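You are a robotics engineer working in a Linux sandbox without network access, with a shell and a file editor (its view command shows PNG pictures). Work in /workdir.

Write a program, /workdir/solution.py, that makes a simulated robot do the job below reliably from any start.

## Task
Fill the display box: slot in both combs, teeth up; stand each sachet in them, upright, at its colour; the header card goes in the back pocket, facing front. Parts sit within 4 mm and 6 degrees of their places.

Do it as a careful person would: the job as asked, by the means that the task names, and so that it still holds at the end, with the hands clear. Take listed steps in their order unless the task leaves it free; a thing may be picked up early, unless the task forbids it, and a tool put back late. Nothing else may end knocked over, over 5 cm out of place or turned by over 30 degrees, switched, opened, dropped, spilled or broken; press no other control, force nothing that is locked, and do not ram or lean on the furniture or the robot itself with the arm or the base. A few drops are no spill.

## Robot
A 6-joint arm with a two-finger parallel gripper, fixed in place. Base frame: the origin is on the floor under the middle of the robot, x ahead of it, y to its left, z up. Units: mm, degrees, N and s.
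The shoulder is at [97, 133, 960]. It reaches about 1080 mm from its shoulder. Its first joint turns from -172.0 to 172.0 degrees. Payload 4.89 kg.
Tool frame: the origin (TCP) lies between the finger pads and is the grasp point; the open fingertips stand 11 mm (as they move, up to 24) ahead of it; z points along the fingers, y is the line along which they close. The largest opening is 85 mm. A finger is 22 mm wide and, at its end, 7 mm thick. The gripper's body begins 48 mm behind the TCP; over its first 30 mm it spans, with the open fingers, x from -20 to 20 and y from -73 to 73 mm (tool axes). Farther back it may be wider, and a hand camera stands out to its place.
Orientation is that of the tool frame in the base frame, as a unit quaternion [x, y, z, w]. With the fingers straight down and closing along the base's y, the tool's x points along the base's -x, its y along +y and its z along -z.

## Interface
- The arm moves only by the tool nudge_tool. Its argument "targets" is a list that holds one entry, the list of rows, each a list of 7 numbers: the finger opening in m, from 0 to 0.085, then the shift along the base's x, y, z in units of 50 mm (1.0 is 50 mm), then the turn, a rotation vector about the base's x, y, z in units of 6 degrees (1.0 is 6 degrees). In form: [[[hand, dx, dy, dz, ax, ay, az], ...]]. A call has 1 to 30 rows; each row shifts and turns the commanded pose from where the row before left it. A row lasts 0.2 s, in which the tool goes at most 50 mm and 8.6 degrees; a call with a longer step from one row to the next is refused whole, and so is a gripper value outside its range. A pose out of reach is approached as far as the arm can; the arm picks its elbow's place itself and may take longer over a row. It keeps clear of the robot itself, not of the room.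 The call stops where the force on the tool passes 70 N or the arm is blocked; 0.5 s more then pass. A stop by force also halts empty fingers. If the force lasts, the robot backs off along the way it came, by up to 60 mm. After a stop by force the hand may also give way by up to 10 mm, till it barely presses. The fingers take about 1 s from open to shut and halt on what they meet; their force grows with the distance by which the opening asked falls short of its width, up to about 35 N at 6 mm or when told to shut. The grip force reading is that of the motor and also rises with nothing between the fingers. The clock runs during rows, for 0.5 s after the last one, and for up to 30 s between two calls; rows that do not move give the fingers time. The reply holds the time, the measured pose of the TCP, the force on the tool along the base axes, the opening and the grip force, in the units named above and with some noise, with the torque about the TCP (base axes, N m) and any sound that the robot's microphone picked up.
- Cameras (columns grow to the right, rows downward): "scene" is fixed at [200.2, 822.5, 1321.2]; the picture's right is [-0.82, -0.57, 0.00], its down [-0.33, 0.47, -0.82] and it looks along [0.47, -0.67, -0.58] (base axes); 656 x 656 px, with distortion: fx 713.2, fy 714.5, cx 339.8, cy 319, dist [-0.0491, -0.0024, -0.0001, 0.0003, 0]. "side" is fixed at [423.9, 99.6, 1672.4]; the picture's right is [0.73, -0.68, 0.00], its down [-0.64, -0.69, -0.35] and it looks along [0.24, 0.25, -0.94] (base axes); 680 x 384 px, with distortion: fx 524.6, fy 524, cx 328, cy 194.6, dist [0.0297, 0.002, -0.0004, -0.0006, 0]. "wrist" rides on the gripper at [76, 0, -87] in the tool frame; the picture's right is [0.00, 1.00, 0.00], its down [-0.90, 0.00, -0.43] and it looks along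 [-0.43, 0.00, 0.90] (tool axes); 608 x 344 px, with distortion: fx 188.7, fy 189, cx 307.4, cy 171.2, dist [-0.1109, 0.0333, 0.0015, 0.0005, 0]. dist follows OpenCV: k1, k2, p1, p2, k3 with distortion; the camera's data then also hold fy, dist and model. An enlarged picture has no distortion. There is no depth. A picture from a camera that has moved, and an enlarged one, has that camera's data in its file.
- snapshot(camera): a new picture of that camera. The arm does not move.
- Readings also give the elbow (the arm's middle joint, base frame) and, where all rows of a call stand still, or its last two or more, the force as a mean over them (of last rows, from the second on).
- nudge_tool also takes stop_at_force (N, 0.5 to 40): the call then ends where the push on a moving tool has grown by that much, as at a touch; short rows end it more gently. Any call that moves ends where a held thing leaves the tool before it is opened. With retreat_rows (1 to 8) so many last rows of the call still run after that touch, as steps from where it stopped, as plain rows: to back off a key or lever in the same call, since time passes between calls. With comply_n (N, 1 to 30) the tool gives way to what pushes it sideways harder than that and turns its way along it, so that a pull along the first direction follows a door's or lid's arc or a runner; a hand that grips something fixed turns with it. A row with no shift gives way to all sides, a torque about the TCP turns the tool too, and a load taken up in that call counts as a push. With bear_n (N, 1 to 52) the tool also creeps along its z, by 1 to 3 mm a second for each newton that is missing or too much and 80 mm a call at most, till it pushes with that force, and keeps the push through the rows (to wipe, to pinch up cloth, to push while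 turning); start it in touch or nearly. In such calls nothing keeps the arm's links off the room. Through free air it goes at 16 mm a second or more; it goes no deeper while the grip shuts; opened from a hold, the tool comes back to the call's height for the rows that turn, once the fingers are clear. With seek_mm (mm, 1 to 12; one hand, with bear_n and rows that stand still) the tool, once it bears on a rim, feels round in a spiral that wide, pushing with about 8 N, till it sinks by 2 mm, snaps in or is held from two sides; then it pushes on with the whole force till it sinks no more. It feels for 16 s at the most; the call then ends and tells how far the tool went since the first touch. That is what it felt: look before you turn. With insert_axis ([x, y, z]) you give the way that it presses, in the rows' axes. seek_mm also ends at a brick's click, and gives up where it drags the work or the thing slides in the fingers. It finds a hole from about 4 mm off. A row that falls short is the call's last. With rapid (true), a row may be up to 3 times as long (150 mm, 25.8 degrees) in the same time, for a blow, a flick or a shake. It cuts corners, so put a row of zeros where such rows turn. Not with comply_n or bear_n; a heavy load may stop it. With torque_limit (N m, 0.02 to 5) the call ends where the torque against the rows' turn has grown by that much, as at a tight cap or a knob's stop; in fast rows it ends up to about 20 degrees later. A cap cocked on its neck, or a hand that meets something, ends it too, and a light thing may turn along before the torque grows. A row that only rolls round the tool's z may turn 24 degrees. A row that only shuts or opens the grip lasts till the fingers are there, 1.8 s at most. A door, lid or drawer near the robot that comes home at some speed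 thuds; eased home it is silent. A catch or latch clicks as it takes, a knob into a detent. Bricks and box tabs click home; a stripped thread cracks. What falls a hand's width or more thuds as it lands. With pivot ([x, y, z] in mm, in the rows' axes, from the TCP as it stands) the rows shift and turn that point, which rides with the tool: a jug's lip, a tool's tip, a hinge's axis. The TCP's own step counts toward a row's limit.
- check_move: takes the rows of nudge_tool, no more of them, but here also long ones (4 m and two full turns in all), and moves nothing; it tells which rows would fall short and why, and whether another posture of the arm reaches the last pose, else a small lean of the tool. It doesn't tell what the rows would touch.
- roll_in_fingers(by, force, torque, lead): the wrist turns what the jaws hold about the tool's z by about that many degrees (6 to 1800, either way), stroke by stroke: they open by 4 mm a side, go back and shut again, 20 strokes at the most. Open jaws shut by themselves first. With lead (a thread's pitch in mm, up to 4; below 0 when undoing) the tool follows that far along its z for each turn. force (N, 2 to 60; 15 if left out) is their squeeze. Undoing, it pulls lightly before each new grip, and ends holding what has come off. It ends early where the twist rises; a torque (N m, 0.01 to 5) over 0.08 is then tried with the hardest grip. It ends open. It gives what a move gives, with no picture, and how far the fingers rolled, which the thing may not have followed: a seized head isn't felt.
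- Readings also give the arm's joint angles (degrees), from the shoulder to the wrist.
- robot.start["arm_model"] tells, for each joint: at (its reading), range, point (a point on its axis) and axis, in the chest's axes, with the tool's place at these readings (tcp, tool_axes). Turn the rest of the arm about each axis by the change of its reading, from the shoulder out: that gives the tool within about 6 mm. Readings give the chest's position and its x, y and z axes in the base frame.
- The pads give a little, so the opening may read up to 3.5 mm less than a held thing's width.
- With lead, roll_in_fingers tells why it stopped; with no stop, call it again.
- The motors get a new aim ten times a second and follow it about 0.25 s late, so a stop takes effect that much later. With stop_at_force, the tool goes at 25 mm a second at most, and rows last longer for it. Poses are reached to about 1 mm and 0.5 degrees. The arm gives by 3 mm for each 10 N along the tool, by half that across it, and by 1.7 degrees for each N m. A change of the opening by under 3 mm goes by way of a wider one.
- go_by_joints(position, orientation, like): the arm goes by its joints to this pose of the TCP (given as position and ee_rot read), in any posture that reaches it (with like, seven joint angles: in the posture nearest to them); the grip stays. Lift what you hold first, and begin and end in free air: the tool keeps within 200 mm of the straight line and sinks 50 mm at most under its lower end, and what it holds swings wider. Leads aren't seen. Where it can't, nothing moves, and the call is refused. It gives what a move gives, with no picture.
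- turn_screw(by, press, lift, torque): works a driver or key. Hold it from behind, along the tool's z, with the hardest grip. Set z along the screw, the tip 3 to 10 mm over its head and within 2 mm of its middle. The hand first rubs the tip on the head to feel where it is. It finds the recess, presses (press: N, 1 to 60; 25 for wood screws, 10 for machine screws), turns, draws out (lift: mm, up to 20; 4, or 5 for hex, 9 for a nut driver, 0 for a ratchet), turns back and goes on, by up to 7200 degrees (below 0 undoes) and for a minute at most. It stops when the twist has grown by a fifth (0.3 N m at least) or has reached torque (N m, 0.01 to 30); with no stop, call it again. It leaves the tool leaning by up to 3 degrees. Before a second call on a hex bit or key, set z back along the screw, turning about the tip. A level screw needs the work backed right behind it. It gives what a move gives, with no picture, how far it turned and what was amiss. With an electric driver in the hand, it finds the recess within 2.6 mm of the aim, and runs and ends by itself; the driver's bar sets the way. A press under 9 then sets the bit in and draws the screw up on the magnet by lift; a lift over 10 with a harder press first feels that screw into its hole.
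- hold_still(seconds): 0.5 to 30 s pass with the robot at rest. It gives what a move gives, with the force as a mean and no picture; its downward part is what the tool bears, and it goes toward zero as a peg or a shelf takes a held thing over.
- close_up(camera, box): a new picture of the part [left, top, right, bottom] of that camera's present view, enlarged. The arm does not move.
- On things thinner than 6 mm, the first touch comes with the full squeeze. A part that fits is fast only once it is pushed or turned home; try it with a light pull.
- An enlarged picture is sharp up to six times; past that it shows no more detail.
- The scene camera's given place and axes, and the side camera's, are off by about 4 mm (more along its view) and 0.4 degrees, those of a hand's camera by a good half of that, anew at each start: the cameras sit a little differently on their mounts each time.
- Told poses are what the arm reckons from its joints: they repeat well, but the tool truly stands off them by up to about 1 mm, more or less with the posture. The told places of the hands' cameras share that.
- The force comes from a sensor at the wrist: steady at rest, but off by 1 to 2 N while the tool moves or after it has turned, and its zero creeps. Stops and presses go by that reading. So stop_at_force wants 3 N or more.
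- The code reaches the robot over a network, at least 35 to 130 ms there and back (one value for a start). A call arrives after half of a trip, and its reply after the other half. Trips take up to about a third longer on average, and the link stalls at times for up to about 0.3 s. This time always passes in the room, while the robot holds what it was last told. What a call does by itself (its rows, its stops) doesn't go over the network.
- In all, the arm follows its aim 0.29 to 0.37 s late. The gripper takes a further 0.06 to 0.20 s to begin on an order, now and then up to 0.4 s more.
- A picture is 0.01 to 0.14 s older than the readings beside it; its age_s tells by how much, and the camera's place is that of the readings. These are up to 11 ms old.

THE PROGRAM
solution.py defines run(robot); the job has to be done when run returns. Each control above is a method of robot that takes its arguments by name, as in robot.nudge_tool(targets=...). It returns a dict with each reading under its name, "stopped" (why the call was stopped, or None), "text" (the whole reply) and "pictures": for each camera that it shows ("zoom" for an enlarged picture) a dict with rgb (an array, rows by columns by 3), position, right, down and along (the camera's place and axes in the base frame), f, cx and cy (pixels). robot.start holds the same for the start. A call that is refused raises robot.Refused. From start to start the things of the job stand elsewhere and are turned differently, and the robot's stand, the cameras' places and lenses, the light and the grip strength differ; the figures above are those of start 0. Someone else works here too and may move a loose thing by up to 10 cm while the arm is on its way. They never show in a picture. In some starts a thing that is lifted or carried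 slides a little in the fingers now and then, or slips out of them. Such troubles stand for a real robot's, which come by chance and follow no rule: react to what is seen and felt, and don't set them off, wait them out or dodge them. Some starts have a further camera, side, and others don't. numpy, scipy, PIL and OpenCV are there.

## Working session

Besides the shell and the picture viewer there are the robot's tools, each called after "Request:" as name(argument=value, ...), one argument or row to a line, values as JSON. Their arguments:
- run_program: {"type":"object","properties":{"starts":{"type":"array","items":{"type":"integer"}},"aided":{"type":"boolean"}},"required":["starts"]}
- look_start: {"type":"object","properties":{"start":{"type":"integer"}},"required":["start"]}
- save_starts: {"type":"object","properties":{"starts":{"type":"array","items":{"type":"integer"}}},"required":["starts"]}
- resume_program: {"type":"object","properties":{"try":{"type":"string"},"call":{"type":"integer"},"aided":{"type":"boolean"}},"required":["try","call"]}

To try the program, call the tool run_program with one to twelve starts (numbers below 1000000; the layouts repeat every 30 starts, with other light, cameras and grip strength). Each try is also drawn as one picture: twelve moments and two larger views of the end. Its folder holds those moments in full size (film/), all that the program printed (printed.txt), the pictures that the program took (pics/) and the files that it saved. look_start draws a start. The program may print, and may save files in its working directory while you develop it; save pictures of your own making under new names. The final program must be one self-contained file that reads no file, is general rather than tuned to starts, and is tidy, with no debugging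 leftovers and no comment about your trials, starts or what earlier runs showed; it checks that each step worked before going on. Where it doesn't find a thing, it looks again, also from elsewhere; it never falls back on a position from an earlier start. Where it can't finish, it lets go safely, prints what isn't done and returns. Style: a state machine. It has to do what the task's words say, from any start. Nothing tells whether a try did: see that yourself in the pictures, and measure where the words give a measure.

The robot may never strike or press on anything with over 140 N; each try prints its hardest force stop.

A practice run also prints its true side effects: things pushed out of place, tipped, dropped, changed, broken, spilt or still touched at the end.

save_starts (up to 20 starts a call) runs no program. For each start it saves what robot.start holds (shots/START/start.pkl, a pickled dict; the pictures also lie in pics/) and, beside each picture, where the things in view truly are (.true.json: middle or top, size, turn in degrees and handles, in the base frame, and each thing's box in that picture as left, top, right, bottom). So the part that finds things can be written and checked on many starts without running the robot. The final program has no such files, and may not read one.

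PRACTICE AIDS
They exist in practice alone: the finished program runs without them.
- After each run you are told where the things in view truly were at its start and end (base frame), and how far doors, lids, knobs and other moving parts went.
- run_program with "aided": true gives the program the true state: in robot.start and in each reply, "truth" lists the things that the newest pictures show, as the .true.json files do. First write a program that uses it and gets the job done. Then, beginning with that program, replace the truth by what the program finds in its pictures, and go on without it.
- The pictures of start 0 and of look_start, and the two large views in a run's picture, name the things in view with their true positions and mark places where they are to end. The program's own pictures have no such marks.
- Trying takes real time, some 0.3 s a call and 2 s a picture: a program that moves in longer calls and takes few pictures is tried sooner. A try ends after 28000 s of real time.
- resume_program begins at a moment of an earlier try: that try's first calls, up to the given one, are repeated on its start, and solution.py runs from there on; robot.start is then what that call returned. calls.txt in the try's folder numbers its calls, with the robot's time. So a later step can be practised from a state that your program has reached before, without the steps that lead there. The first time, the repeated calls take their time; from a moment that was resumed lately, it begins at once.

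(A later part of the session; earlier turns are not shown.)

Request:
run_program(
  starts=[1,2,3,4,5,13,16,12],
  aided=true,
)

```text
start 1: the program ran to its end; ended at 392 s after 291 calls; force stops 0; side effects: none; picture: runs/008_start1/film.png
truly, at the start (base frame, mm): display box middle [833.0, 386.0, 748.0], turned -47.0 degrees; card comb middle [701.0, 252.0, 745.0], turned -44.0 degrees; card comb middle [726.0, 278.0, 745.0], turned -44.0 degrees; mint sachet middle [841.0, 158.0, 764.0], turned 51.0 degrees; mint sachet middle [570.0, 445.0, 764.0], turned 43.0 degrees; mint sachet middle [913.0, 99.0, 764.0], turned 51.0 degrees; chamomile sachet middle [612.0, 399.0, 764.0], turned 43.0 degrees; chamomile sachet middle [889.0, 119.0, 764.0], turned 51.0 degrees; chamomile sachet middle [549.0, 467.0, 764.0], turned 43.0 degrees; hibiscus sachet middle [865.0, 138.0, 764.0], turned 51.0 degrees; hibiscus sachet middle [591.0, 422.0, 764.0], turned 43.0 degrees; hibiscus sachet middle [634.0, 377.0, 764.0], turned 43.0 degrees; header card middle [641.0, 526.0, 791.0], turned -63.0 degrees; comb rack middle [714.0, 265.0, 728.0], turned 46.0 degrees; sachet rack middle [591.0, 422.0, 734.0], turned -47.0 degrees
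truly, at the end (base frame, mm): display box middle [828.0, 393.0, 748.0], turned -47.0 degrees; card comb middle [847.0, 411.0, 745.0], turned -47.0 degrees; card comb middle [802.0, 370.0, 745.0], turned -47.0 degrees; mint sachet middle [766.0, 453.0, 776.0], turned 43.0 degrees; mint sachet middle [781.0, 438.0, 776.0], turned 43.0 degrees; mint sachet middle [796.0, 422.0, 776.0], turned 43.0 degrees; chamomile sachet middle [809.0, 407.0, 776.0], turned 43.0 degrees; chamomile sachet middle [825.0, 391.0, 776.0], turned 43.0 degrees; chamomile sachet middle [840.0, 375.0, 776.0], turned 43.0 degrees; hibiscus sachet middle [854.0, 358.0, 776.0], turned 43.0 degrees; hibiscus sachet middle [868.0, 344.0, 776.0], turned 43.0 degrees; hibiscus sachet middle [888.0, 332.0, 786.0], turned 42.0 degrees; header card middle [773.0, 393.0, 817.0], turned -46.0 degrees; comb rack middle [714.0, 265.0, 728.0], turned 46.0 degrees; sachet rack middle [591.0, 422.0, 734.0], turned -47.0 degrees; card rack middle [641.0, 526.0, 733.0], turned 27.0 degrees
.67] F [4.1, -1.2, -1.4] w 2.7 19.2 None 378.5 ['out of reach, approached as far as the arm can: row 6 (row 6: joint 3 at its end (1 is at the shoulder); short by 21.0 mm and 1.0 degrees)']
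  go low [873.  435.9 920. ] err [-47.9  17.1  51.9] [ 0.28 -0.5  -2.44] F [4.5, -1.2, -1.0] w 2.7 19.0 None 379.6 ['out of reach, approached as far as the arm can: row 1 (row 1: joint 3 at its end (1 is at the shoulder); short by 18.0 mm and 2.0 degrees)']
HELD over header card [-0.4  0.  65.9] yaw -2.0 tilt 1 [838.0, 974.0]
  go  trim 47.9 -17.1 [873.  435.9 971.9] err [-45.8  15.   -1.1] [ 0.28 -0.5  -2.03] F [4.4, -1.2, -1.4] w 2.7 19.0 None 380.9 ['out of reach, approached as far as the arm can: row 1 (row 1: joint 3 at its end (1 is at the shoulder); short by 23.0 mm and 2.0 degrees)']
  go  trim 45.8 -15.0 [873.  435.9 970.8] err [-44.7  13.7   0. ] [ 0.39 -0.54 -2.03] F [4.0, -0.9, -1.9] w 2.7 19.0 None 382.0 ['out of reach, approached as far as the arm can: row 1 (row 1: joint 3 at its end (1 is at the shoulder); short by 22.0 mm and 2.0 degrees)']
  go  trim 44.7 -13.7 [873.  435.9 970.8] err [-42.6  11.7  -0.3] [ 0.45 -0.69 -1.41] F [4.0, -0.8, -1.6] w 2.7 19.1 None 383.0 ['out of reach, approached as far as the arm can: row 1 (row 1: joint 3 at its end (1 is at the shoulder); short by 21.0 mm and 2.0 degrees)']
  go insert [830.4 447.6 854. ] err [ 0.8 -0.1 94.9] [ 0.12 -0.3  -0.18] F [0.0, -0.1, 1.7] w 2.7 19.2 stopped in row 7: the force on the tool changed by as much as was asked; the commanded pose now lies on the row's line, as far along as the tool got 385.1 ["stopped in row 7: the force on the tool changed by as much as was asked; the commanded pose now lies on the row's line, as far along as the tool got"]
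  go open [831.2 447.5 948.9] err [-1.   0.4 -0.3] [-0.12  0.3  -0.18] F [0.2, -0.1, 0.3] w 13.9 0.1 None 386.7 ['mean force: [0.05, -0.2, 0.32]']
  go leave [831.2 447.5 998.9] err [ -3.   -0.4 -33.9] [-0.05 -0.11 -0.13] F [-0.3, 0.3, -0.2] w 13.9 0.1 None 387.9 ['out of reach, approached as far as the arm can: row 2 (row 2: joint 3 at its end (1 is at the shoulder); short by 17.0 mm and 0.0 degrees)']
MOVED chamomile sachet [840.0, 376.0, 776.0] 43.0 0 -> [840.0, 374.0, 776.0] 43.0 0
PLACED header card [-38.   35.5 163. ] 0.0 4
  go  [803.7 358.7 970. ] err [ 0.5 -0.2  0.4] [0.17 0.19 0.18] F [-3.9, 1.6, 1.2] w 85.3 0.0 None 392.0 ['mean force: [-3.72, 1.6, 1.34]']
MOVED header card [828.0, 446.0, 883.0] -47.0 4 -> [773.0, 393.0, 817.0] -46.0 90

start 2: the program ran to its end; ended at 346 s after 284 calls; force stops 0; side effects: none; picture: runs/008_start2/film.png
truly, at the start (base frame, mm): display box middle [766.0, 433.0, 748.0], turned -43.0 degrees; card comb middle [685.0, 291.0, 745.0], turned -45.0 degrees; card comb middle [711.0, 317.0, 745.0], turned -45.0 degrees; mint sachet middle [844.0, 306.0, 764.0], turned 56.0 degrees; mint sachet middle [557.0, 576.0, 764.0], turned 35.0 degrees; mint sachet middle [921.0, 254.0, 764.0], turned 56.0 degrees; chamomile sachet middle [592.0, 526.0, 764.0], turned 35.0 degrees; chamomile sachet middle [895.0, 271.0, 764.0], turned 56.0 degrees; chamomile sachet middle [539.0, 602.0, 764.0], turned 35.0 degrees; hibiscus sachet middle [870.0, 289.0, 764.0], turned 56.0 degrees; hibiscus sachet middle [575.0, 551.0, 764.0], turned 35.0 degrees; hibiscus sachet middle [610.0, 500.0, 764.0], turned 35.0 degrees; header card middle [642.0, 629.0, 791.0], turned -45.0 degrees
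truly, at the end (base frame, mm): display box middle [766.0, 433.0, 748.0], turned -43.0 degrees; card comb middle [783.0, 453.0, 745.0], turned -43.0 degrees; card comb middle [742.0, 409.0, 745.0], turned -43.0 degrees; mint sachet middle [700.0, 489.0, 776.0], turned 47.0 degrees; mint sachet middle [714.0, 476.0, 776.0], turned 47.0 degrees; mint sachet middle [730.0, 458.0, 776.0], turned 47.0 degrees; chamomile sachet middle [748.0, 446.0, 776.0], turned 47.0 degrees; chamomile sachet middle [763.0, 431.0, 776.0], turned 47.0 degrees; chamomile sachet middle [779.0, 417.0, 776.0], turned 47.0 degrees; hibiscus sachet middle [794.0, 401.0, 776.0], turned 47.0 degrees; hibiscus sachet middle [810.0, 387.0, 776.0], turned 47.0 degrees; hibiscus sachet middle [826.0, 373.0, 776.0], turned 47.0 degrees; header card middle [807.0, 477.0, 791.0], turned -43.0 degrees; comb rack middle [698.0, 303.0, 728.0], turned 45.0 degrees; sachet rack middle [882.0, 280.0, 734.0], turned -34.0 degrees; sachet rack middle [574.0, 552.0, 734.0], turned -55.0 degrees
8 -0.5] [ 0.01  0.26 -0.08] F [0.0, 0.6, 0.0] w 30.0 0.1 None 318.0 []
  go  [642. 629. 907.] err [ 0.6  0.6 -0.4] [-0.3  -0.12 -0.03] F [-0.9, -2.0, -1.7] w 30.0 0.1 None 321.5 []
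  go hover [642. 629. 907.] err [ 0.8  0.5 -0.2] [-0.19 -0.17  0.23] F [0.2, -2.5, -1.5] w 30.0 0.0 None 322.7 ['mean force: [0.13, -2.23, -1.42]']
  go  trim -0.8 -0.5 [641.2 628.5 907. ] err [ 0.6  0.7 -0.1] [-0.19 -0.17  0.23] F [-0.4, -2.4, -1.3] w 30.0 0.1 None 323.8 []
  go down [641.2 628.5 857. ] err [ 0.6  0.6 -0.4] [-0.19 -0.17  0.23] F [0.1, -1.8, -0.8] w 30.0 0.0 None 325.1 []
  go close [641.2 628.5 857. ] err [ 0.6  0.5 -0.4] [-0.15 -0.06  0.23] F [-0.5, -2.0, -1.0] w 2.7 16.4 None 327.1 ['mean force: [-0.33, -1.95, -1.07]']
  go lift [641.2 628.5 887. ] err [ 0.2  0.4 -0.6] [-0.15 -0.06  0.23] F [-0.9, -2.1, -1.4] w 2.7 17.0 None 328.4 []
  go lift [641.2 628.5 980. ] err [ 0.8 -0.1 -0.5] [-0.19 -0.17  0.08] F [-0.7, -2.0, -1.3] w 2.7 16.1 None 330.0 []
HELD lifted header card [ 0.  -0.3 64.5] yaw 0.0 tilt 0 [847.0, 982.0]
  go  [641.2 628.5 980. ] err [ 0.7 -0.1 -0.5] [-0.19 -0.17  0.23] F [-0.7, -1.7, -1.2] w 2.7 16.5 None 330.9 ['mean force: [-0.63, -1.97, -1.33]']
  go carry [807.9 478.  980. ] err [-1.3 -1.6 -1.8] [ 0.06 -0.15  0.08] F [-0.5, -2.6, -1.0] w 2.7 15.8 None 332.9 []
  go low [807.9 478.  920. ] err [2.  1.1 1.2] [-0.17  0.19  0.08] F [0.0, -2.2, -1.4] w 2.7 16.2 None 334.4 ['mean force: [0.39, -1.76, -2.07]']
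HELD over header card [-0.2  0.3 65.2] yaw 0.0 tilt 0 [788.0, 924.0]
  go  trim -2.0 -1.1 [807.9 478.  921.2] err [-0.   0.2  0. ] [ 0.13 -0.3   0.08] F [0.2, -1.8, -1.3] w 2.7 16.0 None 335.6 []
  go insert [807.9 478.  854. ] err [0.1 0.5 2.7] [ 0.13 -0.3   0.08] F [0.0, -0.2, 0.4] w 2.7 16.2 stopped in row 14: the force on the tool changed by as much as was asked; the commanded pose now lies on the row's line, as far along as the tool got 339.3 ["stopped in row 14: the force on the tool changed by as much as was asked; the commanded pose now lies on the row's line, as far along as the tool got"]
  go open [808.  478.5 856.7] err [ 0.1  0.  -0.1] [-0.17  0.19  0.08] F [-0.3, -0.3, 0.2] w 14.0 0.2 None 340.7 ['mean force: [-0.16, -0.26, 0.15]']
  go leave [808.  478.5 906.7] err [ 0.2  0.  -0.1] [-0.17  0.19  0.08] F [-0.4, -0.1, 0.0] w 14.0 0.0 None 342.1 []
PLACED header card [-0.  60.1 71. ] 0.0 2
  go  [738.7 403.7 970. ] err [ 0.2 -0.8  0.6] [-0.09  0.21 -0.33] F [0.5, 2.4, 1.7] w 84.8 0.0 None 345.9 ['mean force: [0.18, 2.14, 1.72]']

start 3: the program ran to its end; ended at 367 s after 292 calls; force stops 0; side effects: none; picture: runs/008_start3/film.png
truly, at the start (base frame, mm): display box middle [682.0, 446.0, 748.0], turned -39.0 degrees; card comb middle [633.0, 287.0, 745.0], turned -44.0 degrees; card comb middle [659.0, 313.0, 745.0], turned -44.0 degrees; mint sachet middle [769.0, 332.0, 764.0], turned 46.0 degrees; mint sachet middle [454.0, 586.0, 764.0], turned 39.0 degrees; mint sachet middle [835.0, 267.0, 764.0], turned 46.0 degrees; chamomile sachet middle [493.0, 537.0, 764.0], turned 39.0 degrees; chamomile sachet middle [813.0, 288.0, 764.0], turned 46.0 degrees; chamomile sachet middle [435.0, 610.0, 764.0], turned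 39.0 degrees; hibiscus sachet middle [791.0, 310.0, 764.0], turned 46.0 degrees; hibiscus sachet middle [474.0, 561.0, 764.0], turned 39.0 degrees; hibiscus sachet middle [513.0, 513.0, 764.0], turned 39.0 degrees; header card middle [565.0, 655.0, 791.0], turned -43.0 degrees; comb rack middle [646.0, 300.0, 728.0], turned 46.0 degrees
truly, at the end (base frame, mm): display box middle [682.0, 446.0, 748.0], turned -39.0 degrees; card comb middle [699.0, 467.0, 745.0], turned -39.0 degrees; card comb middle [661.0, 420.0, 745.0], turned -39.0 degrees; mint sachet middle [612.0, 495.0, 776.0], turned 51.0 degrees; mint sachet middle [629.0, 482.0, 776.0], turned 51.0 degrees; mint sachet middle [644.0, 470.0, 776.0], turned 51.0 degrees; chamomile sachet middle [661.0, 457.0, 776.0], turned 51.0 degrees; chamomile sachet middle [680.0, 444.0, 776.0], turned 51.0 degrees; chamomile sachet middle [696.0, 428.0, 776.0], turned 51.0 degrees; hibiscus sachet middle [713.0, 415.0, 776.0], turned 51.0 degrees; hibiscus sachet middle [729.0, 401.0, 776.0], turned 51.0 degrees; hibiscus sachet middle [745.0, 388.0, 776.0], turned 51.0 degrees; header card middle [721.0, 495.0, 791.0], turned -39.0 degrees; comb rack middle [646.0, 300.0, 728.0], turned 46.0 degrees; sachet rack middle [802.0, 299.0, 734.0], turned -44.0 degrees; sachet rack middle [474.0, 561.0, 734.0], turned -51.0 degrees
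truly, parts that move: crimping iron jaw turns from 16 (shut) to 0 (open) degrees: 16 at the start, 16 to 16 on the way, 16 at the end
[-0.5 -0.2 -1. ] [-0.32  0.13  0.18] F [1.3, 1.7, -1.6] w 30.0 0.1 None 340.0 []
  go hover [565. 655. 907.] err [-0.2 -0.4 -0.7] [-0.17  0.19  0.29] F [1.7, 1.4, -1.4] w 30.0 0.0 None 341.3 ['mean force: [1.64, 1.6, -1.46]']
  go  trim 0.2 0.4 [565.2 655.4 907. ] err [ 0.   0.2 -0.8] [-0.17  0.19  0.29] F [1.6, 1.8, -1.9] w 30.0 0.1 None 342.5 []
  go  trim -0.2 -0.6 [565.  654.8 907. ] err [-0.2 -0.3 -0.7] [-0.17  0.19  0.29] F [1.4, 1.7, -1.5] w 30.0 0.0 None 343.6 []
  go  trim 0.2 0.5 [565.2 655.3 907. ] err [ 0.   0.1 -0.8] [-0.17  0.19  0.29] F [0.9, 1.9, -1.5] w 30.0 0.1 None 344.7 []
  go down [565.2 655.3 857. ] err [-0.4 -0.2 -0.4] [-0.17  0.19  0.29] F [1.2, 2.1, -0.6] w 30.0 0.0 None 346.1 []
  go close [565.2 655.3 857. ] err [-0.4 -0.2 -0.4] [-0.17  0.19 -0.18] F [1.0, 1.5, -1.3] w 2.7 22.9 None 348.1 ['mean force: [1.09, 1.95, -0.96]']
  go lift [565.2 655.3 887. ] err [-0.3 -0.3 -0.4] [-0.17  0.19 -0.18] F [1.6, 1.9, -2.3] w 2.7 23.3 None 349.4 []
  go lift [565.2 655.3 980. ] err [-0.3  0.  -1.1] [-0.17  0.19 -0.18] F [2.0, 2.8, -2.0] w 2.7 23.1 None 351.1 []
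HELD lifted header card [ 0.4 -0.5 64.9] yaw 0.0 tilt 0 [846.0, 981.0]
  go  [565.2 655.3 980. ] err [-0.3  0.  -1.1] [-0.17  0.19 -0.18] F [1.8, 2.2, -1.9] w 2.7 23.1 None 352.2 ['mean force: [1.73, 2.08, -1.76]']
  go carry [720.7 493.8 980. ] err [ 0.1 -0.4 -0.3] [-0.11  0.04 -0.01] F [1.4, 2.1, -1.9] w 2.7 23.2 None 354.1 []
  go low [720.7 493.8 920. ] err [ 0.1  0.1 -0.4] [-0.11  0.04 -0.01] F [1.2, 1.9, -1.4] w 2.7 23.0 None 355.6 ['mean force: [1.38, 1.82, -1.58]']
HELD over header card [ 0.7 -0.3 65.6] yaw 0.0 tilt 0 [787.0, 922.0]
  go insert [720.7 493.8 854. ] err [0.4 0.2 2.5] [-0.11  0.04 -0.01] F [0.8, -0.1, 0.4] w 2.7 22.6 stopped in row 14: the force on the tool changed by as much as was asked; the commanded pose now lies on the row's line, as far along as the tool got 359.5 ["stopped in row 14: the force on the tool changed by as much as was asked; the commanded pose now lies on the row's line, as far along as the tool got"]
  go open [721.1 494.  856.5] err [-0.5 -0.8  0.2] [-0.11  0.04 -0.01] F [0.6, 0.1, 0.0] w 14.1 0.0 None 361.0 ['mean force: [0.46, 0.0, -0.02]']
  go leave [721.1 494.  906.5] err [-0.5  0.   0. ] [-0.11  0.04 -0.01] F [0.5, 0.1, -0.1] w 14.1 0.1 None 362.5 []
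PLACED header card [-0.5 62.6 71. ] 0.0 2
  go  [656.8 414.9 970. ] err [ 0.6 -0.4  0.6] [-0.21 -0.1  -0.33] F [-0.3, -1.5, 0.6] w 85.1 0.2 None 366.3 ['mean force: [-0.49, -1.68, 0.7]']

start 4: the program ran to its end; ended at 332 s after 267 calls; force stops 0; side effects: none; picture: runs/008_start4/film.png
truly, at the start (base frame, mm): display box middle [824.0, 370.0, 748.0], turned -44.0 degrees; card comb middle [705.0, 274.0, 745.0], turned -43.0 degrees; card comb middle [729.0, 300.0, 745.0], turned -43.0 degrees; mint sachet middle [898.0, 223.0, 764.0], turned 56.0 degrees; mint sachet middle [557.0, 454.0, 764.0], turned 56.0 degrees; mint sachet middle [976.0, 172.0, 764.0], turned 56.0 degrees; chamomile sachet middle [608.0, 420.0, 764.0], turned 56.0 degrees; chamomile sachet middle [950.0, 189.0, 764.0], turned 56.0 degrees; chamomile sachet middle [531.0, 472.0, 764.0], turned 56.0 degrees; hibiscus sachet middle [924.0, 206.0, 764.0], turned 56.0 degrees; hibiscus sachet middle [583.0, 437.0, 764.0], turned 56.0 degrees; hibiscus sachet middle [634.0, 402.0, 764.0], turned 56.0 degrees; header card middle [653.0, 539.0, 791.0], turned -22.0 degrees
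truly, at the end (base frame, mm): display box middle [809.0, 353.0, 748.0], turned -41.0 degrees; card comb middle [826.0, 373.0, 745.0], turned -41.0 degrees; card comb middle [787.0, 328.0, 745.0], turned -41.0 degrees; mint sachet middle [741.0, 408.0, 776.0], turned 49.0 degrees; mint sachet middle [760.0, 397.0, 786.0], turned 49.0 degrees; mint sachet middle [975.0, 172.0, 764.0], turned 56.0 degrees; chamomile sachet middle [609.0, 420.0, 764.0], turned 56.0 degrees; chamomile sachet middle [806.0, 349.0, 776.0], turned 49.0 degrees; chamomile sachet middle [822.0, 338.0, 776.0], turned 49.0 degrees; hibiscus sachet middle [840.0, 323.0, 776.0], turned 49.0 degrees; hibiscus sachet middle [856.0, 309.0, 776.0], turned 49.0 degrees; hibiscus sachet middle [872.0, 295.0, 776.0], turned 50.0 degrees; header card middle [844.0, 417.0, 786.0], turned -44.0 degrees; comb rack middle [717.0, 287.0, 728.0], turned 47.0 degrees; sachet rack middle [937.0, 198.0, 734.0], turned -34.0 degrees; sachet rack middle [583.0, 437.0, 734.0], turned -34.0 degrees
776.0] 46.0 5 -> [820.0, 366.0, 776.0] 46.0 1
MOVED hibiscus sachet [884.0, 306.0, 776.0] 46.0 3 -> [882.0, 307.0, 776.0] 46.0 0
HELD over header card [ 2.2  1.1 65.2] yaw 0.0 tilt 5 [798.0, 943.0]
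  go  [866.6 410.  920. ] err [-4.4 -1.5 -4.5] [-0.68  0.15  0.06] F [9.6, 6.6, 5.7] w 3.2 36.1 None 318.5 []
  go  trim 4.4 1.5 [866.6 410.  915.5] err [-4.2 -1.5 -0.3] [-0.68  0.15 -0.05] F [9.4, 6.5, 5.4] w 3.2 35.4 None 319.4 ['out of reach, approached as far as the arm can: row 1 (row 1: joint 3 at its end (1 is at the shoulder); short by 7.0 mm and 1.0 degrees)']
  go  trim 4.2 1.5 [866.6 410.  915.2] err [-1.9 -1.6 -2.7] [-0.47  0.07  0.46] F [7.8, 4.8, 0.6] w 2.9 35.5 None 320.7 []
  go  trim 1.9 1.6 [866.6 410.  912.5] err [-0.  -0.2 -0.1] [ 0.08 -0.4  -0.05] F [7.9, 5.0, 0.3] w 2.9 35.2 None 321.9 []
  go insert [866.6 410.  854. ] err [ 1.6  0.4 11. ] [ 0.    0.   -0.05] F [0.0, 0.5, 1.3] w 2.9 35.3 stopped in row 12: the force on the tool changed by as much as was asked; the commanded pose now lies on the row's line, as far along as the tool got 324.9 ["stopped in row 12: the force on the tool changed by as much as was asked; the commanded pose now lies on the row's line, as far along as the tool got"]
  go open [868.2 410.4 865. ] err [0.  0.  0.1] [ 0.    0.   -0.05] F [-0.3, 0.5, 0.6] w 14.0 0.2 None 326.7 ['mean force: [-0.25, 0.49, 0.52]']
  go leave [868.2 410.4 915. ] err [-1.7 -0.7 -0.8] [ 0.13 -0.3  -0.05] F [0.2, 0.3, 0.3] w 14.0 0.1 None 328.3 []
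MOVED display box [824.0, 370.0, 748.0] -44.0 0 -> [809.0, 353.0, 748.0] -41.0 0
MOVED card comb [842.0, 388.0, 745.0] -44.0 0 -> [826.0, 373.0, 745.0] -41.0 0
MOVED card comb [800.0, 345.0, 745.0] -44.0 0 -> [787.0, 328.0, 745.0] -41.0 0
MOVED mint sachet [764.0, 430.0, 783.0] 46.0 15 -> [741.0, 408.0, 776.0] 49.0 0
MOVED mint sachet [780.0, 415.0, 784.0] 45.0 16 -> [760.0, 397.0, 786.0] 49.0 18
MOVED chamomile sachet [820.0, 366.0, 776.0] 46.0 1 -> [806.0, 349.0, 776.0] 49.0 0
MOVED chamomile sachet [835.0, 353.0, 776.0] 46.0 5 -> [822.0, 338.0, 776.0] 49.0 4
MOVED hibiscus sachet [851.0, 336.0, 776.0] 46.0 0 -> [840.0, 323.0, 776.0] 49.0 0
MOVED hibiscus sachet [867.0, 322.0, 776.0] 46.0 0 -> [856.0, 309.0, 776.0] 49.0 0
MOVED hibiscus sachet [882.0, 307.0, 776.0] 46.0 0 -> [872.0, 295.0, 776.0] 50.0 0
PLACED header card [-15.6  71.3  66. ] -3.0 11
  go  [796.2 341.2 970. ] err [ 0.5  0.6 -0.6] [ 0.15 -0.06 -0.2 ] F [-8.2, -4.1, -1.0] w 85.2 0.0 None 332.1 ['mean force: [-8.02, -4.22, -1.13]']

start 5: the program crashed; ended at 15 s after 14 calls; force stops 0; side effects: none; picture: runs/008_start5/film.png
truly, at the start (base frame, mm): display box middle [870.0, 417.0, 748.0], turned -45.0 degrees; card comb middle [749.0, 333.0, 745.0], turned -40.0 degrees; card comb middle [772.0, 361.0, 745.0], turned -40.0 degrees; mint sachet middle [910.0, 238.0, 764.0], turned 33.0 degrees; mint sachet middle [612.0, 539.0, 764.0], turned 20.0 degrees; mint sachet middle [960.0, 159.0, 764.0], turned 33.0 degrees; chamomile sachet middle [634.0, 481.0, 764.0], turned 20.0 degrees; chamomile sachet middle [944.0, 185.0, 764.0], turned 33.0 degrees; chamomile sachet middle [601.0, 568.0, 764.0], turned 20.0 degrees; hibiscus sachet middle [927.0, 212.0, 764.0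], turned 33.0 degrees; hibiscus sachet middle [623.0, 510.0, 764.0], turned 20.0 degrees; hibiscus sachet middle [645.0, 452.0, 764.0], turned 20.0 degrees; header card middle [712.0, 595.0, 791.0], turned -34.0 degrees
truly, at the end (base frame, mm): display box middle [870.0, 417.0, 748.0], turned -45.0 degrees; card comb middle [749.0, 333.0, 745.0], turned -40.0 degrees; card comb middle [772.0, 361.0, 745.0], turned -40.0 degrees; mint sachet middle [910.0, 238.0, 764.0], turned 33.0 degrees; mint sachet middle [612.0, 539.0, 764.0], turned 20.0 degrees; mint sachet middle [960.0, 159.0, 764.0], turned 33.0 degrees; chamomile sachet middle [634.0, 481.0, 764.0], turned 20.0 degrees; chamomile sachet middle [944.0, 185.0, 764.0], turned 33.0 degrees; chamomile sachet middle [601.0, 568.0, 764.0], turned 20.0 degrees; hibiscus sachet middle [927.0, 212.0, 764.0], turned 33.0 degrees; hibiscus sachet middle [623.0, 510.0, 764.0], turned 20.0 degrees; hibiscus sachet middle [645.0, 452.0, 764.0], turned 20.0 degrees; header card middle [712.0, 595.0, 791.0], turned -34.0 degrees; comb rack middle [760.0, 347.0, 728.0], turned 50.0 degrees; crimping iron cord middle [949.0, 610.0, 729.0]; card rack middle [711.0, 594.0, 733.0], turned 56.0 degrees
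  go  [ 372.9  224.6 1003.6] err [0.  0.  0.1] [0. 0. 0.] F [-0.3, 0.0, 0.0] w 85.3 0.1 None 0.9 ['mean force: [-0.25, -0.08, 0.13]']
  go  [ 721.5  508.9 1020. ] err [0.8 0.2 0.6] [ 0.17  0.19 -0.23] F [-0.9, -1.1, 0.4] w 85.3 0.1 None 4.4 ['mean force: [-1.15, -0.84, 0.87]']
  go  [ 841.7  388.7 1020. ] err [-1.4 -0.5 -0.8] [ 0.24 -0.27 -0.08] F [-0.8, -0.9, 0.3] w 85.3 0.1 None 6.5 ['mean force: [-1.36, -1.04, 0.59]']
  go  [ 961.9  268.5 1020. ] err [-121.5  119.6   -0.7] [ 0.24 -0.27 -0.08] F [-1.1, -1.1, 0.4] w 85.3 0.1 None 7.5 ['out of reach, approached as far as the arm can: row 1 (row 1: joint 3 at its end (1 is at the shoulder); short by 35.0 mm and 0.0 degrees)']
  go  [891.2 438.2 920. ] err [-48.3 -46.3  90.5] [ 0.22 -0.53 -0.08] F [-0.8, -1.0, -0.2] w 85.3 0.0 None 8.4 ['out of reach, approached as far as the arm can: row 1 (row 1: joint 3 at its end (1 is at the shoulder); short by 21.0 mm and 1.0 degrees)']
  go  [848.8 438.2 920. ] err [ 0.2 -0.8 -0.8] [ 0.26  0.02 -0.18] F [-3.0, -1.9, 0.5] w 85.3 0.1 None 13.0 ['mean force: [-2.86, -1.94, 0.71]']
  go  [891.2 395.8 920. ] err [-38.   37.3  -0.9] [ -0.4   -0.54 159.34] F [-2.4, -1.9, 0.4] w 85.3 0.0 None 14.6 ['out of reach, approached as far as the arm can: row 4 (row 4: joint 3 at its end (1 is at the shoulder); short by 4.0 mm and 7.0 degrees)']
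Traceback (most recent call last):
  File "solution.py", line 74, in run
    try: job(a)
         ~~~^^^
  File "solution.py", line 125, in job
    move(k, 767, 0.022, -45, lambda: B(0, y, 46), lambda: box['yaw'], 880, 767+55, 20)
    ~~~~^^^^^^^^^^^^^^^^^^^^^^^^^^^^^^^^^^^^^^^^^^^^^^^^^^^^^^^^^^^^^^^^^^^^^^^^^^^^^^
  File "solution.py", line 91, in move
    a.go([*a.p[:2], max(a.p[2], 900)], g=opening)
    ~~~~^^^^^^^^^^^^^^^^^^^^^^^^^^^^^^^^^^^^^^^^^
  File "solution.py", line 25, in go
    s.last = s.r.nudge_tool(targets=[rows[:30]], **kw); rows = rows[30:]
             ~~~~~~~~~~~~~~^^^^^^^^^^^^^^^^^^^^^^^^^^^
Refused: row 1 steps farther than a row can; nothing moved

start 13: the program crashed; ended at 12 s after 12 calls; force stops 0; side effects: none; picture: runs/008_start13/film.png
truly, at the start (base frame, mm): display box middle [919.0, 387.0, 748.0], turned -38.0 degrees; card comb middle [723.0, 321.0, 745.0], turned -58.0 degrees; card comb middle [754.0, 340.0, 745.0], turned -58.0 degrees; mint sachet middle [871.0, 198.0, 764.0], turned 50.0 degrees; mint sachet middle [616.0, 547.0, 764.0], turned 58.0 degrees; mint sachet middle [942.0, 138.0, 764.0], turned 50.0 degrees; chamomile sachet middle [669.0, 514.0, 764.0], turned 58.0 degrees; chamomile sachet middle [918.0, 158.0, 764.0], turned 50.0 degrees; chamomile sachet middle [590.0, 563.0, 764.0], turned 58.0 degrees; hibiscus sachet middle [894.0, 178.0, 764.0], turned 50.0 degrees; hibiscus sachet middle [643.0, 530.0, 764.0], turned 58.0 degrees; hibiscus sachet middle [695.0, 497.0, 764.0], turned 58.0 degrees; header card middle [722.0, 619.0, 791.0], turned -43.0 degrees
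truly, at the end (base frame, mm): display box middle [919.0, 387.0, 748.0], turned -38.0 degrees; card comb middle [723.0, 321.0, 745.0], turned -58.0 degrees; card comb middle [754.0, 340.0, 745.0], turned -58.0 degrees; mint sachet middle [871.0, 198.0, 764.0], turned 50.0 degrees; mint sachet middle [616.0, 547.0, 764.0], turned 58.0 degrees; mint sachet middle [942.0, 138.0, 764.0], turned 50.0 degrees; chamomile sachet middle [669.0, 514.0, 764.0], turned 58.0 degrees; chamomile sachet middle [918.0, 158.0, 764.0], turned 50.0 degrees; chamomile sachet middle [590.0, 563.0, 764.0], turned 58.0 degrees; hibiscus sachet middle [894.0, 178.0, 764.0], turned 50.0 degrees; hibiscus sachet middle [643.0, 530.0, 764.0], turned 58.0 degrees; hibiscus sachet middle [695.0, 497.0, 764.0], turned 58.0 degrees; header card middle [722.0, 619.0, 791.0], turned -43.0 degrees; comb rack middle [739.0, 331.0, 728.0], turned 32.0 degrees; sachet rack middle [643.0, 530.0, 734.0], turned -32.0 degrees; sachet rack middle [906.0, 168.0, 734.0], turned -40.0 degrees
  go  [ 219.3  384.1 1032.6] err [0. 0. 0.] [-0.11  0.11  0.  ] F [0.0, -0.2, 0.0] w 85.0 0.0 None 1.0 []
  go  [ 760.4  460.1 1020. ] err [ 1.  -0.6  0. ] [ 0.11  0.31 -0.05] F [-1.4, 0.9, 1.7] w 85.0 0.1 None 5.0 ['mean force: [-1.28, 0.68, 2.63]']
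  go  [ 894.4  355.5 1020. ] err [-63.2  48.5  -0.6] [ 0.31 -0.11 -0.05] F [-1.0, 1.2, 2.5] w 85.0 0.1 None 7.4 ['out of reach, approached as far as the arm can: row 3 (row 3: joint 3 at its end (1 is at the shoulder); short by 12.0 mm and 0.0 degrees)']
  go  [1028.3  250.8 1020. ] err [-193.3  148.3   -0.5] [ 0.41 -0.31 -0.05] F [-1.3, 1.0, 2.3] w 85.0 0.2 None 9.5 ['out of reach, approached as far as the arm can: row 1 (row 1: joint 3 at its end (1 is at the shoulder); short by 30.0 mm and 0.0 degrees)']
  go  [937.5 410.6 920. ] err [-100.3  -11.3   95.2] [ 0.41 -0.31 -0.05] F [-2.1, 0.9, 2.1] w 85.0 0.0 None 10.6 ['out of reach, approached as far as the arm can: row 1 (row 1: joint 3 at its end (1 is at the shoulder); short by 32.0 mm and 1.0 degrees)']
  go  [895.4 405.5 920. ] err [-53.5  -6.6  83.9] [  0.55  -0.32 -79.74] F [-1.8, 1.1, 3.2] w 85.0 0.2 None 11.9 ['out of reach, approached as far as the arm can: row 2 (row 2: joint 3 at its end (1 is at the shoulder); short by 5.0 mm and 3.0 degrees)']
Traceback (most recent call last):
  File "solution.py", line 74, in run
    try: job(a)
         ~~~^^^
  File "solution.py", line 86, in job
    a.go(F(0, 0, 200) + 30*np.array([np.cos(np.radians(yw)), np.sin(np.radians(yw)), 0]), yw, still=2); a.zoom(F(0, 0, 30), 1.3, 'boxcal')
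    ~~~~^^^^^^^^^^^^^^^^^^^^^^^^^^^^^^^^^^^^^^^^^^^^^^^^^^^^^^^^^^^^^^^^^^^^^^^^^^^^^^^^^^^^^^^^^^^^^^
  File "solution.py", line 25, in go
    s.last = s.r.nudge_tool(targets=[rows[:30]], **kw); rows = rows[30:]
             ~~~~~~~~~~~~~~^^^^^^^^^^^^^^^^^^^^^^^^^^^
Refused: row 1 steps farther than a row can; nothing moved

start 16: the program ran to its end; ended at 369 s after 287 calls; force stops 0; side effects: none; picture: runs/008_start16/film.png
truly, at the start (base frame, mm): display box middle [781.0, 460.0, 748.0], turned 148.0 degrees; card comb middle [670.0, 349.0, 745.0], turned -42.0 degrees; card comb middle [694.0, 376.0, 745.0], turned -42.0 degrees; mint sachet middle [857.0, 314.0, 764.0], turned 35.0 degrees; mint sachet middle [493.0, 595.0, 764.0], turned 48.0 degrees; mint sachet middle [910.0, 238.0, 764.0], turned 35.0 degrees; chamomile sachet middle [539.0, 553.0, 764.0], turned 48.0 degrees; chamomile sachet middle [892.0, 264.0, 764.0], turned 35.0 degrees; chamomile sachet middle [470.0, 616.0, 764.0], turned 48.0 degrees; hibiscus sachet middle [874.0, 289.0, 764.0], turned 35.0 degrees; hibiscus sachet middle [516.0, 574.0, 764.0], turned 48.0 degrees; hibiscus sachet middle [562.0, 533.0, 764.0], turned 48.0 degrees; header card middle [627.0, 606.0, 791.0], turned -40.0 degrees; sachet rack middle [516.0, 574.0, 734.0], turned -42.0 degrees; comb rack middle [682.0, 362.0, 728.0], turned 48.0 degrees
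truly, at the end (base frame, mm): display box middle [781.0, 460.0, 748.0], turned 148.0 degrees; card comb middle [768.0, 439.0, 745.0], turned -32.0 degrees; card comb middle [800.0, 490.0, 745.0], turned -32.0 degrees; mint sachet middle [856.0, 418.0, 776.0], turned 58.0 degrees; mint sachet middle [838.0, 430.0, 776.0], turned 58.0 degrees; mint sachet middle [820.0, 441.0, 776.0], turned 58.0 degrees; chamomile sachet middle [802.0, 453.0, 776.0], turned 58.0 degrees; chamomile sachet middle [784.0, 463.0, 776.0], turned 58.0 degrees; chamomile sachet middle [767.0, 474.0, 776.0], turned 58.0 degrees; hibiscus sachet middle [747.0, 487.0, 776.0], turned 58.0 degrees; hibiscus sachet middle [729.0, 498.0, 776.0], turned 58.0 degrees; hibiscus sachet middle [710.0, 510.0, 776.0], turned 58.0 degrees; header card middle [748.0, 410.0, 791.0], turned 148.0 degrees; comb rack middle [682.0, 363.0, 728.0], turned 48.0 degrees; sachet rack middle [883.0, 276.0, 734.0], turned -55.0 degrees; card rack middle [627.0, 606.0, 733.0], turned 50.0 degrees
truly, parts that move: crimping iron jaw turns from 16 (shut) to 0 (open) degrees: 16 at the start, 16 to 16 on the way, 16 at the end
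[626.6 605.5 907. ] err [-0.1  0.3  0. ] [0.   0.   0.01] F [2.4, -2.1, 0.6] w 30.0 0.1 None 338.6 []
  go  trim 0.5 0.2 [627.1 605.7 907. ] err [-0.5  0.1 -0.1] [0.04 0.11 0.01] F [2.2, -2.3, 0.8] w 30.0 0.0 None 339.8 []
  go down [627.1 605.7 857. ] err [-0.6  0.2 -0.4] [-0.07  0.15  0.01] F [2.2, -2.0, 0.6] w 30.0 0.0 None 341.1 []
  go close [627.1 605.7 857. ] err [-0.7  0.2 -0.3] [-0.07  0.15  0.01] F [2.4, -2.4, 0.9] w 2.7 37.8 None 343.6 ['mean force: [2.33, -2.12, 0.86]']
  go lift [627.1 605.7 887. ] err [0.  0.7 0.2] [-0.07  0.15  0.01] F [2.8, -2.3, 0.4] w 2.7 37.4 None 345.0 []
  go lift [627.1 605.7 980. ] err [-0.2  0.5 -0.5] [-0.07  0.15  0.01] F [2.7, -1.9, 0.3] w 2.7 37.6 None 346.7 []
HELD lifted header card [-0.3  0.1 67.5] yaw 0.0 tilt 0 [844.0, 980.0]
  go  [627.1 605.7 980. ] err [-0.2  0.5 -0.4] [0.04 0.11 0.01] F [3.1, -2.3, 0.0] w 2.7 37.3 None 347.8 ['mean force: [2.93, -2.11, 0.03]']
  go carry [748.4 407.8 980. ] err [-0.2  1.  -0.7] [-0.19  0.17 -0.27] F [-1.1, 0.7, -0.5] w 2.7 37.4 None 353.9 []
  go low [748.4 407.8 920. ] err [-0.1  0.9 -0.3] [-0.19  0.17 -0.41] F [-1.1, 0.5, -1.0] w 2.7 37.1 None 355.4 ['mean force: [-0.77, 0.6, -1.14]']
HELD over header card [-0.4 -0.4 73.7] yaw 0.0 tilt 0 [779.0, 914.0]
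  go  trim 0.1 -0.9 [748.5 407.  920. ] err [ 0.5  0.8 -0.3] [-0.19  0.17 -0.41] F [-1.1, 0.7, -0.9] w 2.7 37.7 None 356.7 []
  go  trim -0.6 0.0 [747.9 407.  920. ] err [ 0.3  0.3 -0.6] [-0.19  0.17 -0.41] F [-0.9, 0.6, -0.7] w 2.7 37.2 None 357.9 []
  go  trim 0.2 0.5 [748.1 407.6 920. ] err [ 0.3  1.2 -0.7] [-0.19  0.17 -0.41] F [-0.5, 0.6, -1.2] w 2.7 38.1 None 359.0 []
  go insert [748.1 407.6 854. ] err [ 0.1  0.9 10.9] [-0.19  0.17 -0.41] F [-0.1, 0.5, 0.6] w 2.7 37.4 stopped in row 14: the force on the tool changed by as much as was asked; the commanded pose now lies on the row's line, as far along as the tool got 362.4 ["stopped in row 14: the force on the tool changed by as much as was asked; the commanded pose now lies on the row's line, as far along as the tool got"]
  go open [748.2 408.5 864.9] err [-0.1 -0.1  0. ] [ 0.16 -0.28  0.06] F [-0.5, 0.1, 0.2] w 14.0 0.0 None 363.9 ['mean force: [-0.49, 0.24, 0.01]']
  go leave [748.2 408.5 914.9] err [-0.5 -0.2  0.2] [ 0.16 -0.28  0.06] F [-0.4, 0.0, 0.1] w 14.0 0.0 None 365.5 []
PLACED header card [ 1.5 59.9 71. ] 0.0 2
  go  [759.8 426.1 970. ] err [-0.4  0.4 -0.4] [-0.19 -0.37  0.41] F [0.9, -0.9, 0.5] w 85.0 0.0 None 369.3 ['mean force: [0.86, -0.92, 0.65]']

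start 12: the program ran to its end; ended at 352 s after 283 calls; force stops 0; side effects: none; picture: runs/008_start12/film.png
truly, at the start (base frame, mm): display box middle [810.0, 339.0, 748.0], turned -48.0 degrees; card comb middle [694.0, 248.0, 745.0], turned -53.0 degrees; card comb middle [722.0, 270.0, 745.0], turned -53.0 degrees; mint sachet middle [862.0, 186.0, 764.0], turned 38.0 degrees; mint sachet middle [574.0, 483.0, 764.0], turned 9.0 degrees; mint sachet middle [919.0, 112.0, 764.0], turned 38.0 degrees; chamomile sachet middle [584.0, 421.0, 764.0], turned 9.0 degrees; chamomile sachet middle [900.0, 137.0, 764.0], turned 38.0 degrees; chamomile sachet middle [569.0, 513.0, 764.0], turned 9.0 degrees; hibiscus sachet middle [881.0, 161.0, 764.0], turned 38.0 degrees; hibiscus sachet middle [579.0, 452.0, 764.0], turned 9.0 degrees; hibiscus sachet middle [589.0, 391.0, 764.0], turned 9.0 degrees; header card middle [648.0, 565.0, 791.0], turned -53.0 degrees; comb rack middle [708.0, 259.0, 728.0], turned 37.0 degrees; sachet rack middle [579.0, 452.0, 734.0], turned -81.0 degrees; card rack middle [647.0, 564.0, 733.0], turned 37.0 degrees
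truly, at the end (base frame, mm): display box middle [810.0, 339.0, 748.0], turned -48.0 degrees; card comb middle [830.0, 357.0, 745.0], turned -48.0 degrees; card comb middle [785.0, 316.0, 745.0], turned -48.0 degrees; mint sachet middle [749.0, 399.0, 776.0], turned 42.0 degrees; mint sachet middle [763.0, 386.0, 776.0], turned 42.0 degrees; mint sachet middle [778.0, 368.0, 776.0], turned 42.0 degrees; chamomile sachet middle [792.0, 351.0, 776.0], turned 42.0 degrees; chamomile sachet middle [805.0, 337.0, 776.0], turned 42.0 degrees; chamomile sachet middle [821.0, 320.0, 776.0], turned 42.0 degrees; hibiscus sachet middle [834.0, 305.0, 776.0], turned 42.0 degrees; hibiscus sachet middle [850.0, 289.0, 776.0], turned 42.0 degrees; hibiscus sachet middle [863.0, 270.0, 776.0], turned 42.0 degrees; header card middle [856.0, 379.0, 791.0], turned -48.0 degrees; comb rack middle [709.0, 259.0, 728.0], turned 37.0 degrees; sachet rack middle [890.0, 149.0, 734.0], turned -52.0 degrees; sachet rack middle [579.0, 452.0, 734.0], turned -81.0 degrees
.3 []
  go  trim 0.4 0.4 [647.4 565.6 907. ] err [ 0.2 -1.   0.1] [ 0.05 -0.15 -0.08] F [-3.3, 0.2, -0.7] w 29.9 0.1 None 327.4 []
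  go down [647.4 565.6 857. ] err [ 0.8 -0.7  0. ] [ 0.05 -0.15 -0.08] F [-3.8, 0.2, -0.4] w 29.9 0.0 None 328.7 []
  go close [647.4 565.6 857. ] err [ 0.8 -0.8  0. ] [-0.05 -0.1  -0.08] F [-4.5, 0.0, -0.7] w 2.7 26.2 None 330.8 ['mean force: [-4.04, 0.05, -0.58]']
  go lift [647.4 565.6 887. ] err [ 0.6 -0.8 -0.3] [ 0.05 -0.15 -0.08] F [-3.2, 0.3, -1.8] w 2.7 25.7 None 332.1 []
  go lift [647.4 565.6 980. ] err [ 0.4 -0.8  0. ] [-0.05 -0.1  -0.08] F [-3.6, 0.1, -1.5] w 2.7 26.1 None 333.8 []
MOVED card rack [647.0, 564.0, 733.0] 37.0 0 -> [649.0, 565.0, 733.0] 37.0 0
HELD lifted header card [ 0.2  0.2 66. ] yaw 0.0 tilt 0 [847.0, 982.0]
  go  [647.4 565.6 980. ] err [ 0.4 -0.7 -0.1] [ 0.05 -0.15 -0.08] F [-3.7, 0.3, -1.3] w 2.7 26.0 None 334.7 ['mean force: [-3.68, 0.29, -1.42]']
  go carry [855.7 380.2 980. ] err [ 1.  -0.5  0. ] [ 0.06 -0.15 -0.05] F [-3.8, 0.6, -1.3] w 2.7 25.6 None 336.8 []
  go low [855.7 380.2 920. ] err [ 0.3 -0.9 -0.3] [ 0.06 -0.15 -0.05] F [-3.6, 0.3, -1.1] w 2.7 25.7 None 338.3 ['mean force: [-2.93, 0.28, -1.45]']
HELD over header card [-0.8  0.4 65.7] yaw 0.0 tilt 0 [787.0, 922.0]
  go  trim -0.3 0.9 [855.4 381.  920. ] err [ 0.4 -0.4 -0.4] [ 0.06 -0.15 -0.05] F [-3.6, 0.1, -1.5] w 2.7 25.9 None 339.5 []
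  go  trim -0.1 -0.4 [855.3 380.6 920. ] err [ 0.5  0.  -0.4] [ 0.06 -0.15 -0.05] F [-3.3, 0.1, -1.1] w 2.7 25.6 None 340.6 []
  go  trim -0.1 -0.4 [855.2 380.1 920. ] err [ 0.8 -0.6 -0.4] [ 0.06 -0.15 -0.05] F [-3.6, 0.4, -1.0] w 2.7 26.7 None 341.7 []
  go insert [855.2 380.1 854. ] err [ 0.5 -0.7  3. ] [ 0.06 -0.15 -0.05] F [0.0, -0.1, 0.4] w 2.7 25.7 stopped in row 14: the force on the tool changed by as much as was asked; the commanded pose now lies on the row's line, as far along as the tool got 345.4 ["stopped in row 14: the force on the tool changed by as much as was asked; the commanded pose now lies on the row's line, as far along as the tool got"]
  go open [855.7 379.4 857. ] err [0. 0. 0.] [ 0.06 -0.15 -0.05] F [-0.2, 0.1, -0.1] w 13.9 0.0 None 346.9 ['mean force: [-0.14, 0.04, -0.04]']
  go leave [855.7 379.4 907. ] err [ 0.3  0.4 -0.3] [ 0.06 -0.15 -0.05] F [-0.1, -0.1, -0.9] w 13.9 0.1 None 348.4 []
PLACED header card [ 1.1 60.9 71. ] 0.0 1
  go  [780.3 312.2 970. ] err [ 0.2 -0.  -0.9] [ 0.19 -0.17 -0.06] F [3.5, -0.6, 0.3] w 85.3 0.0 None 352.2 ['mean force: [3.32, -1.21, 0.38]']
```

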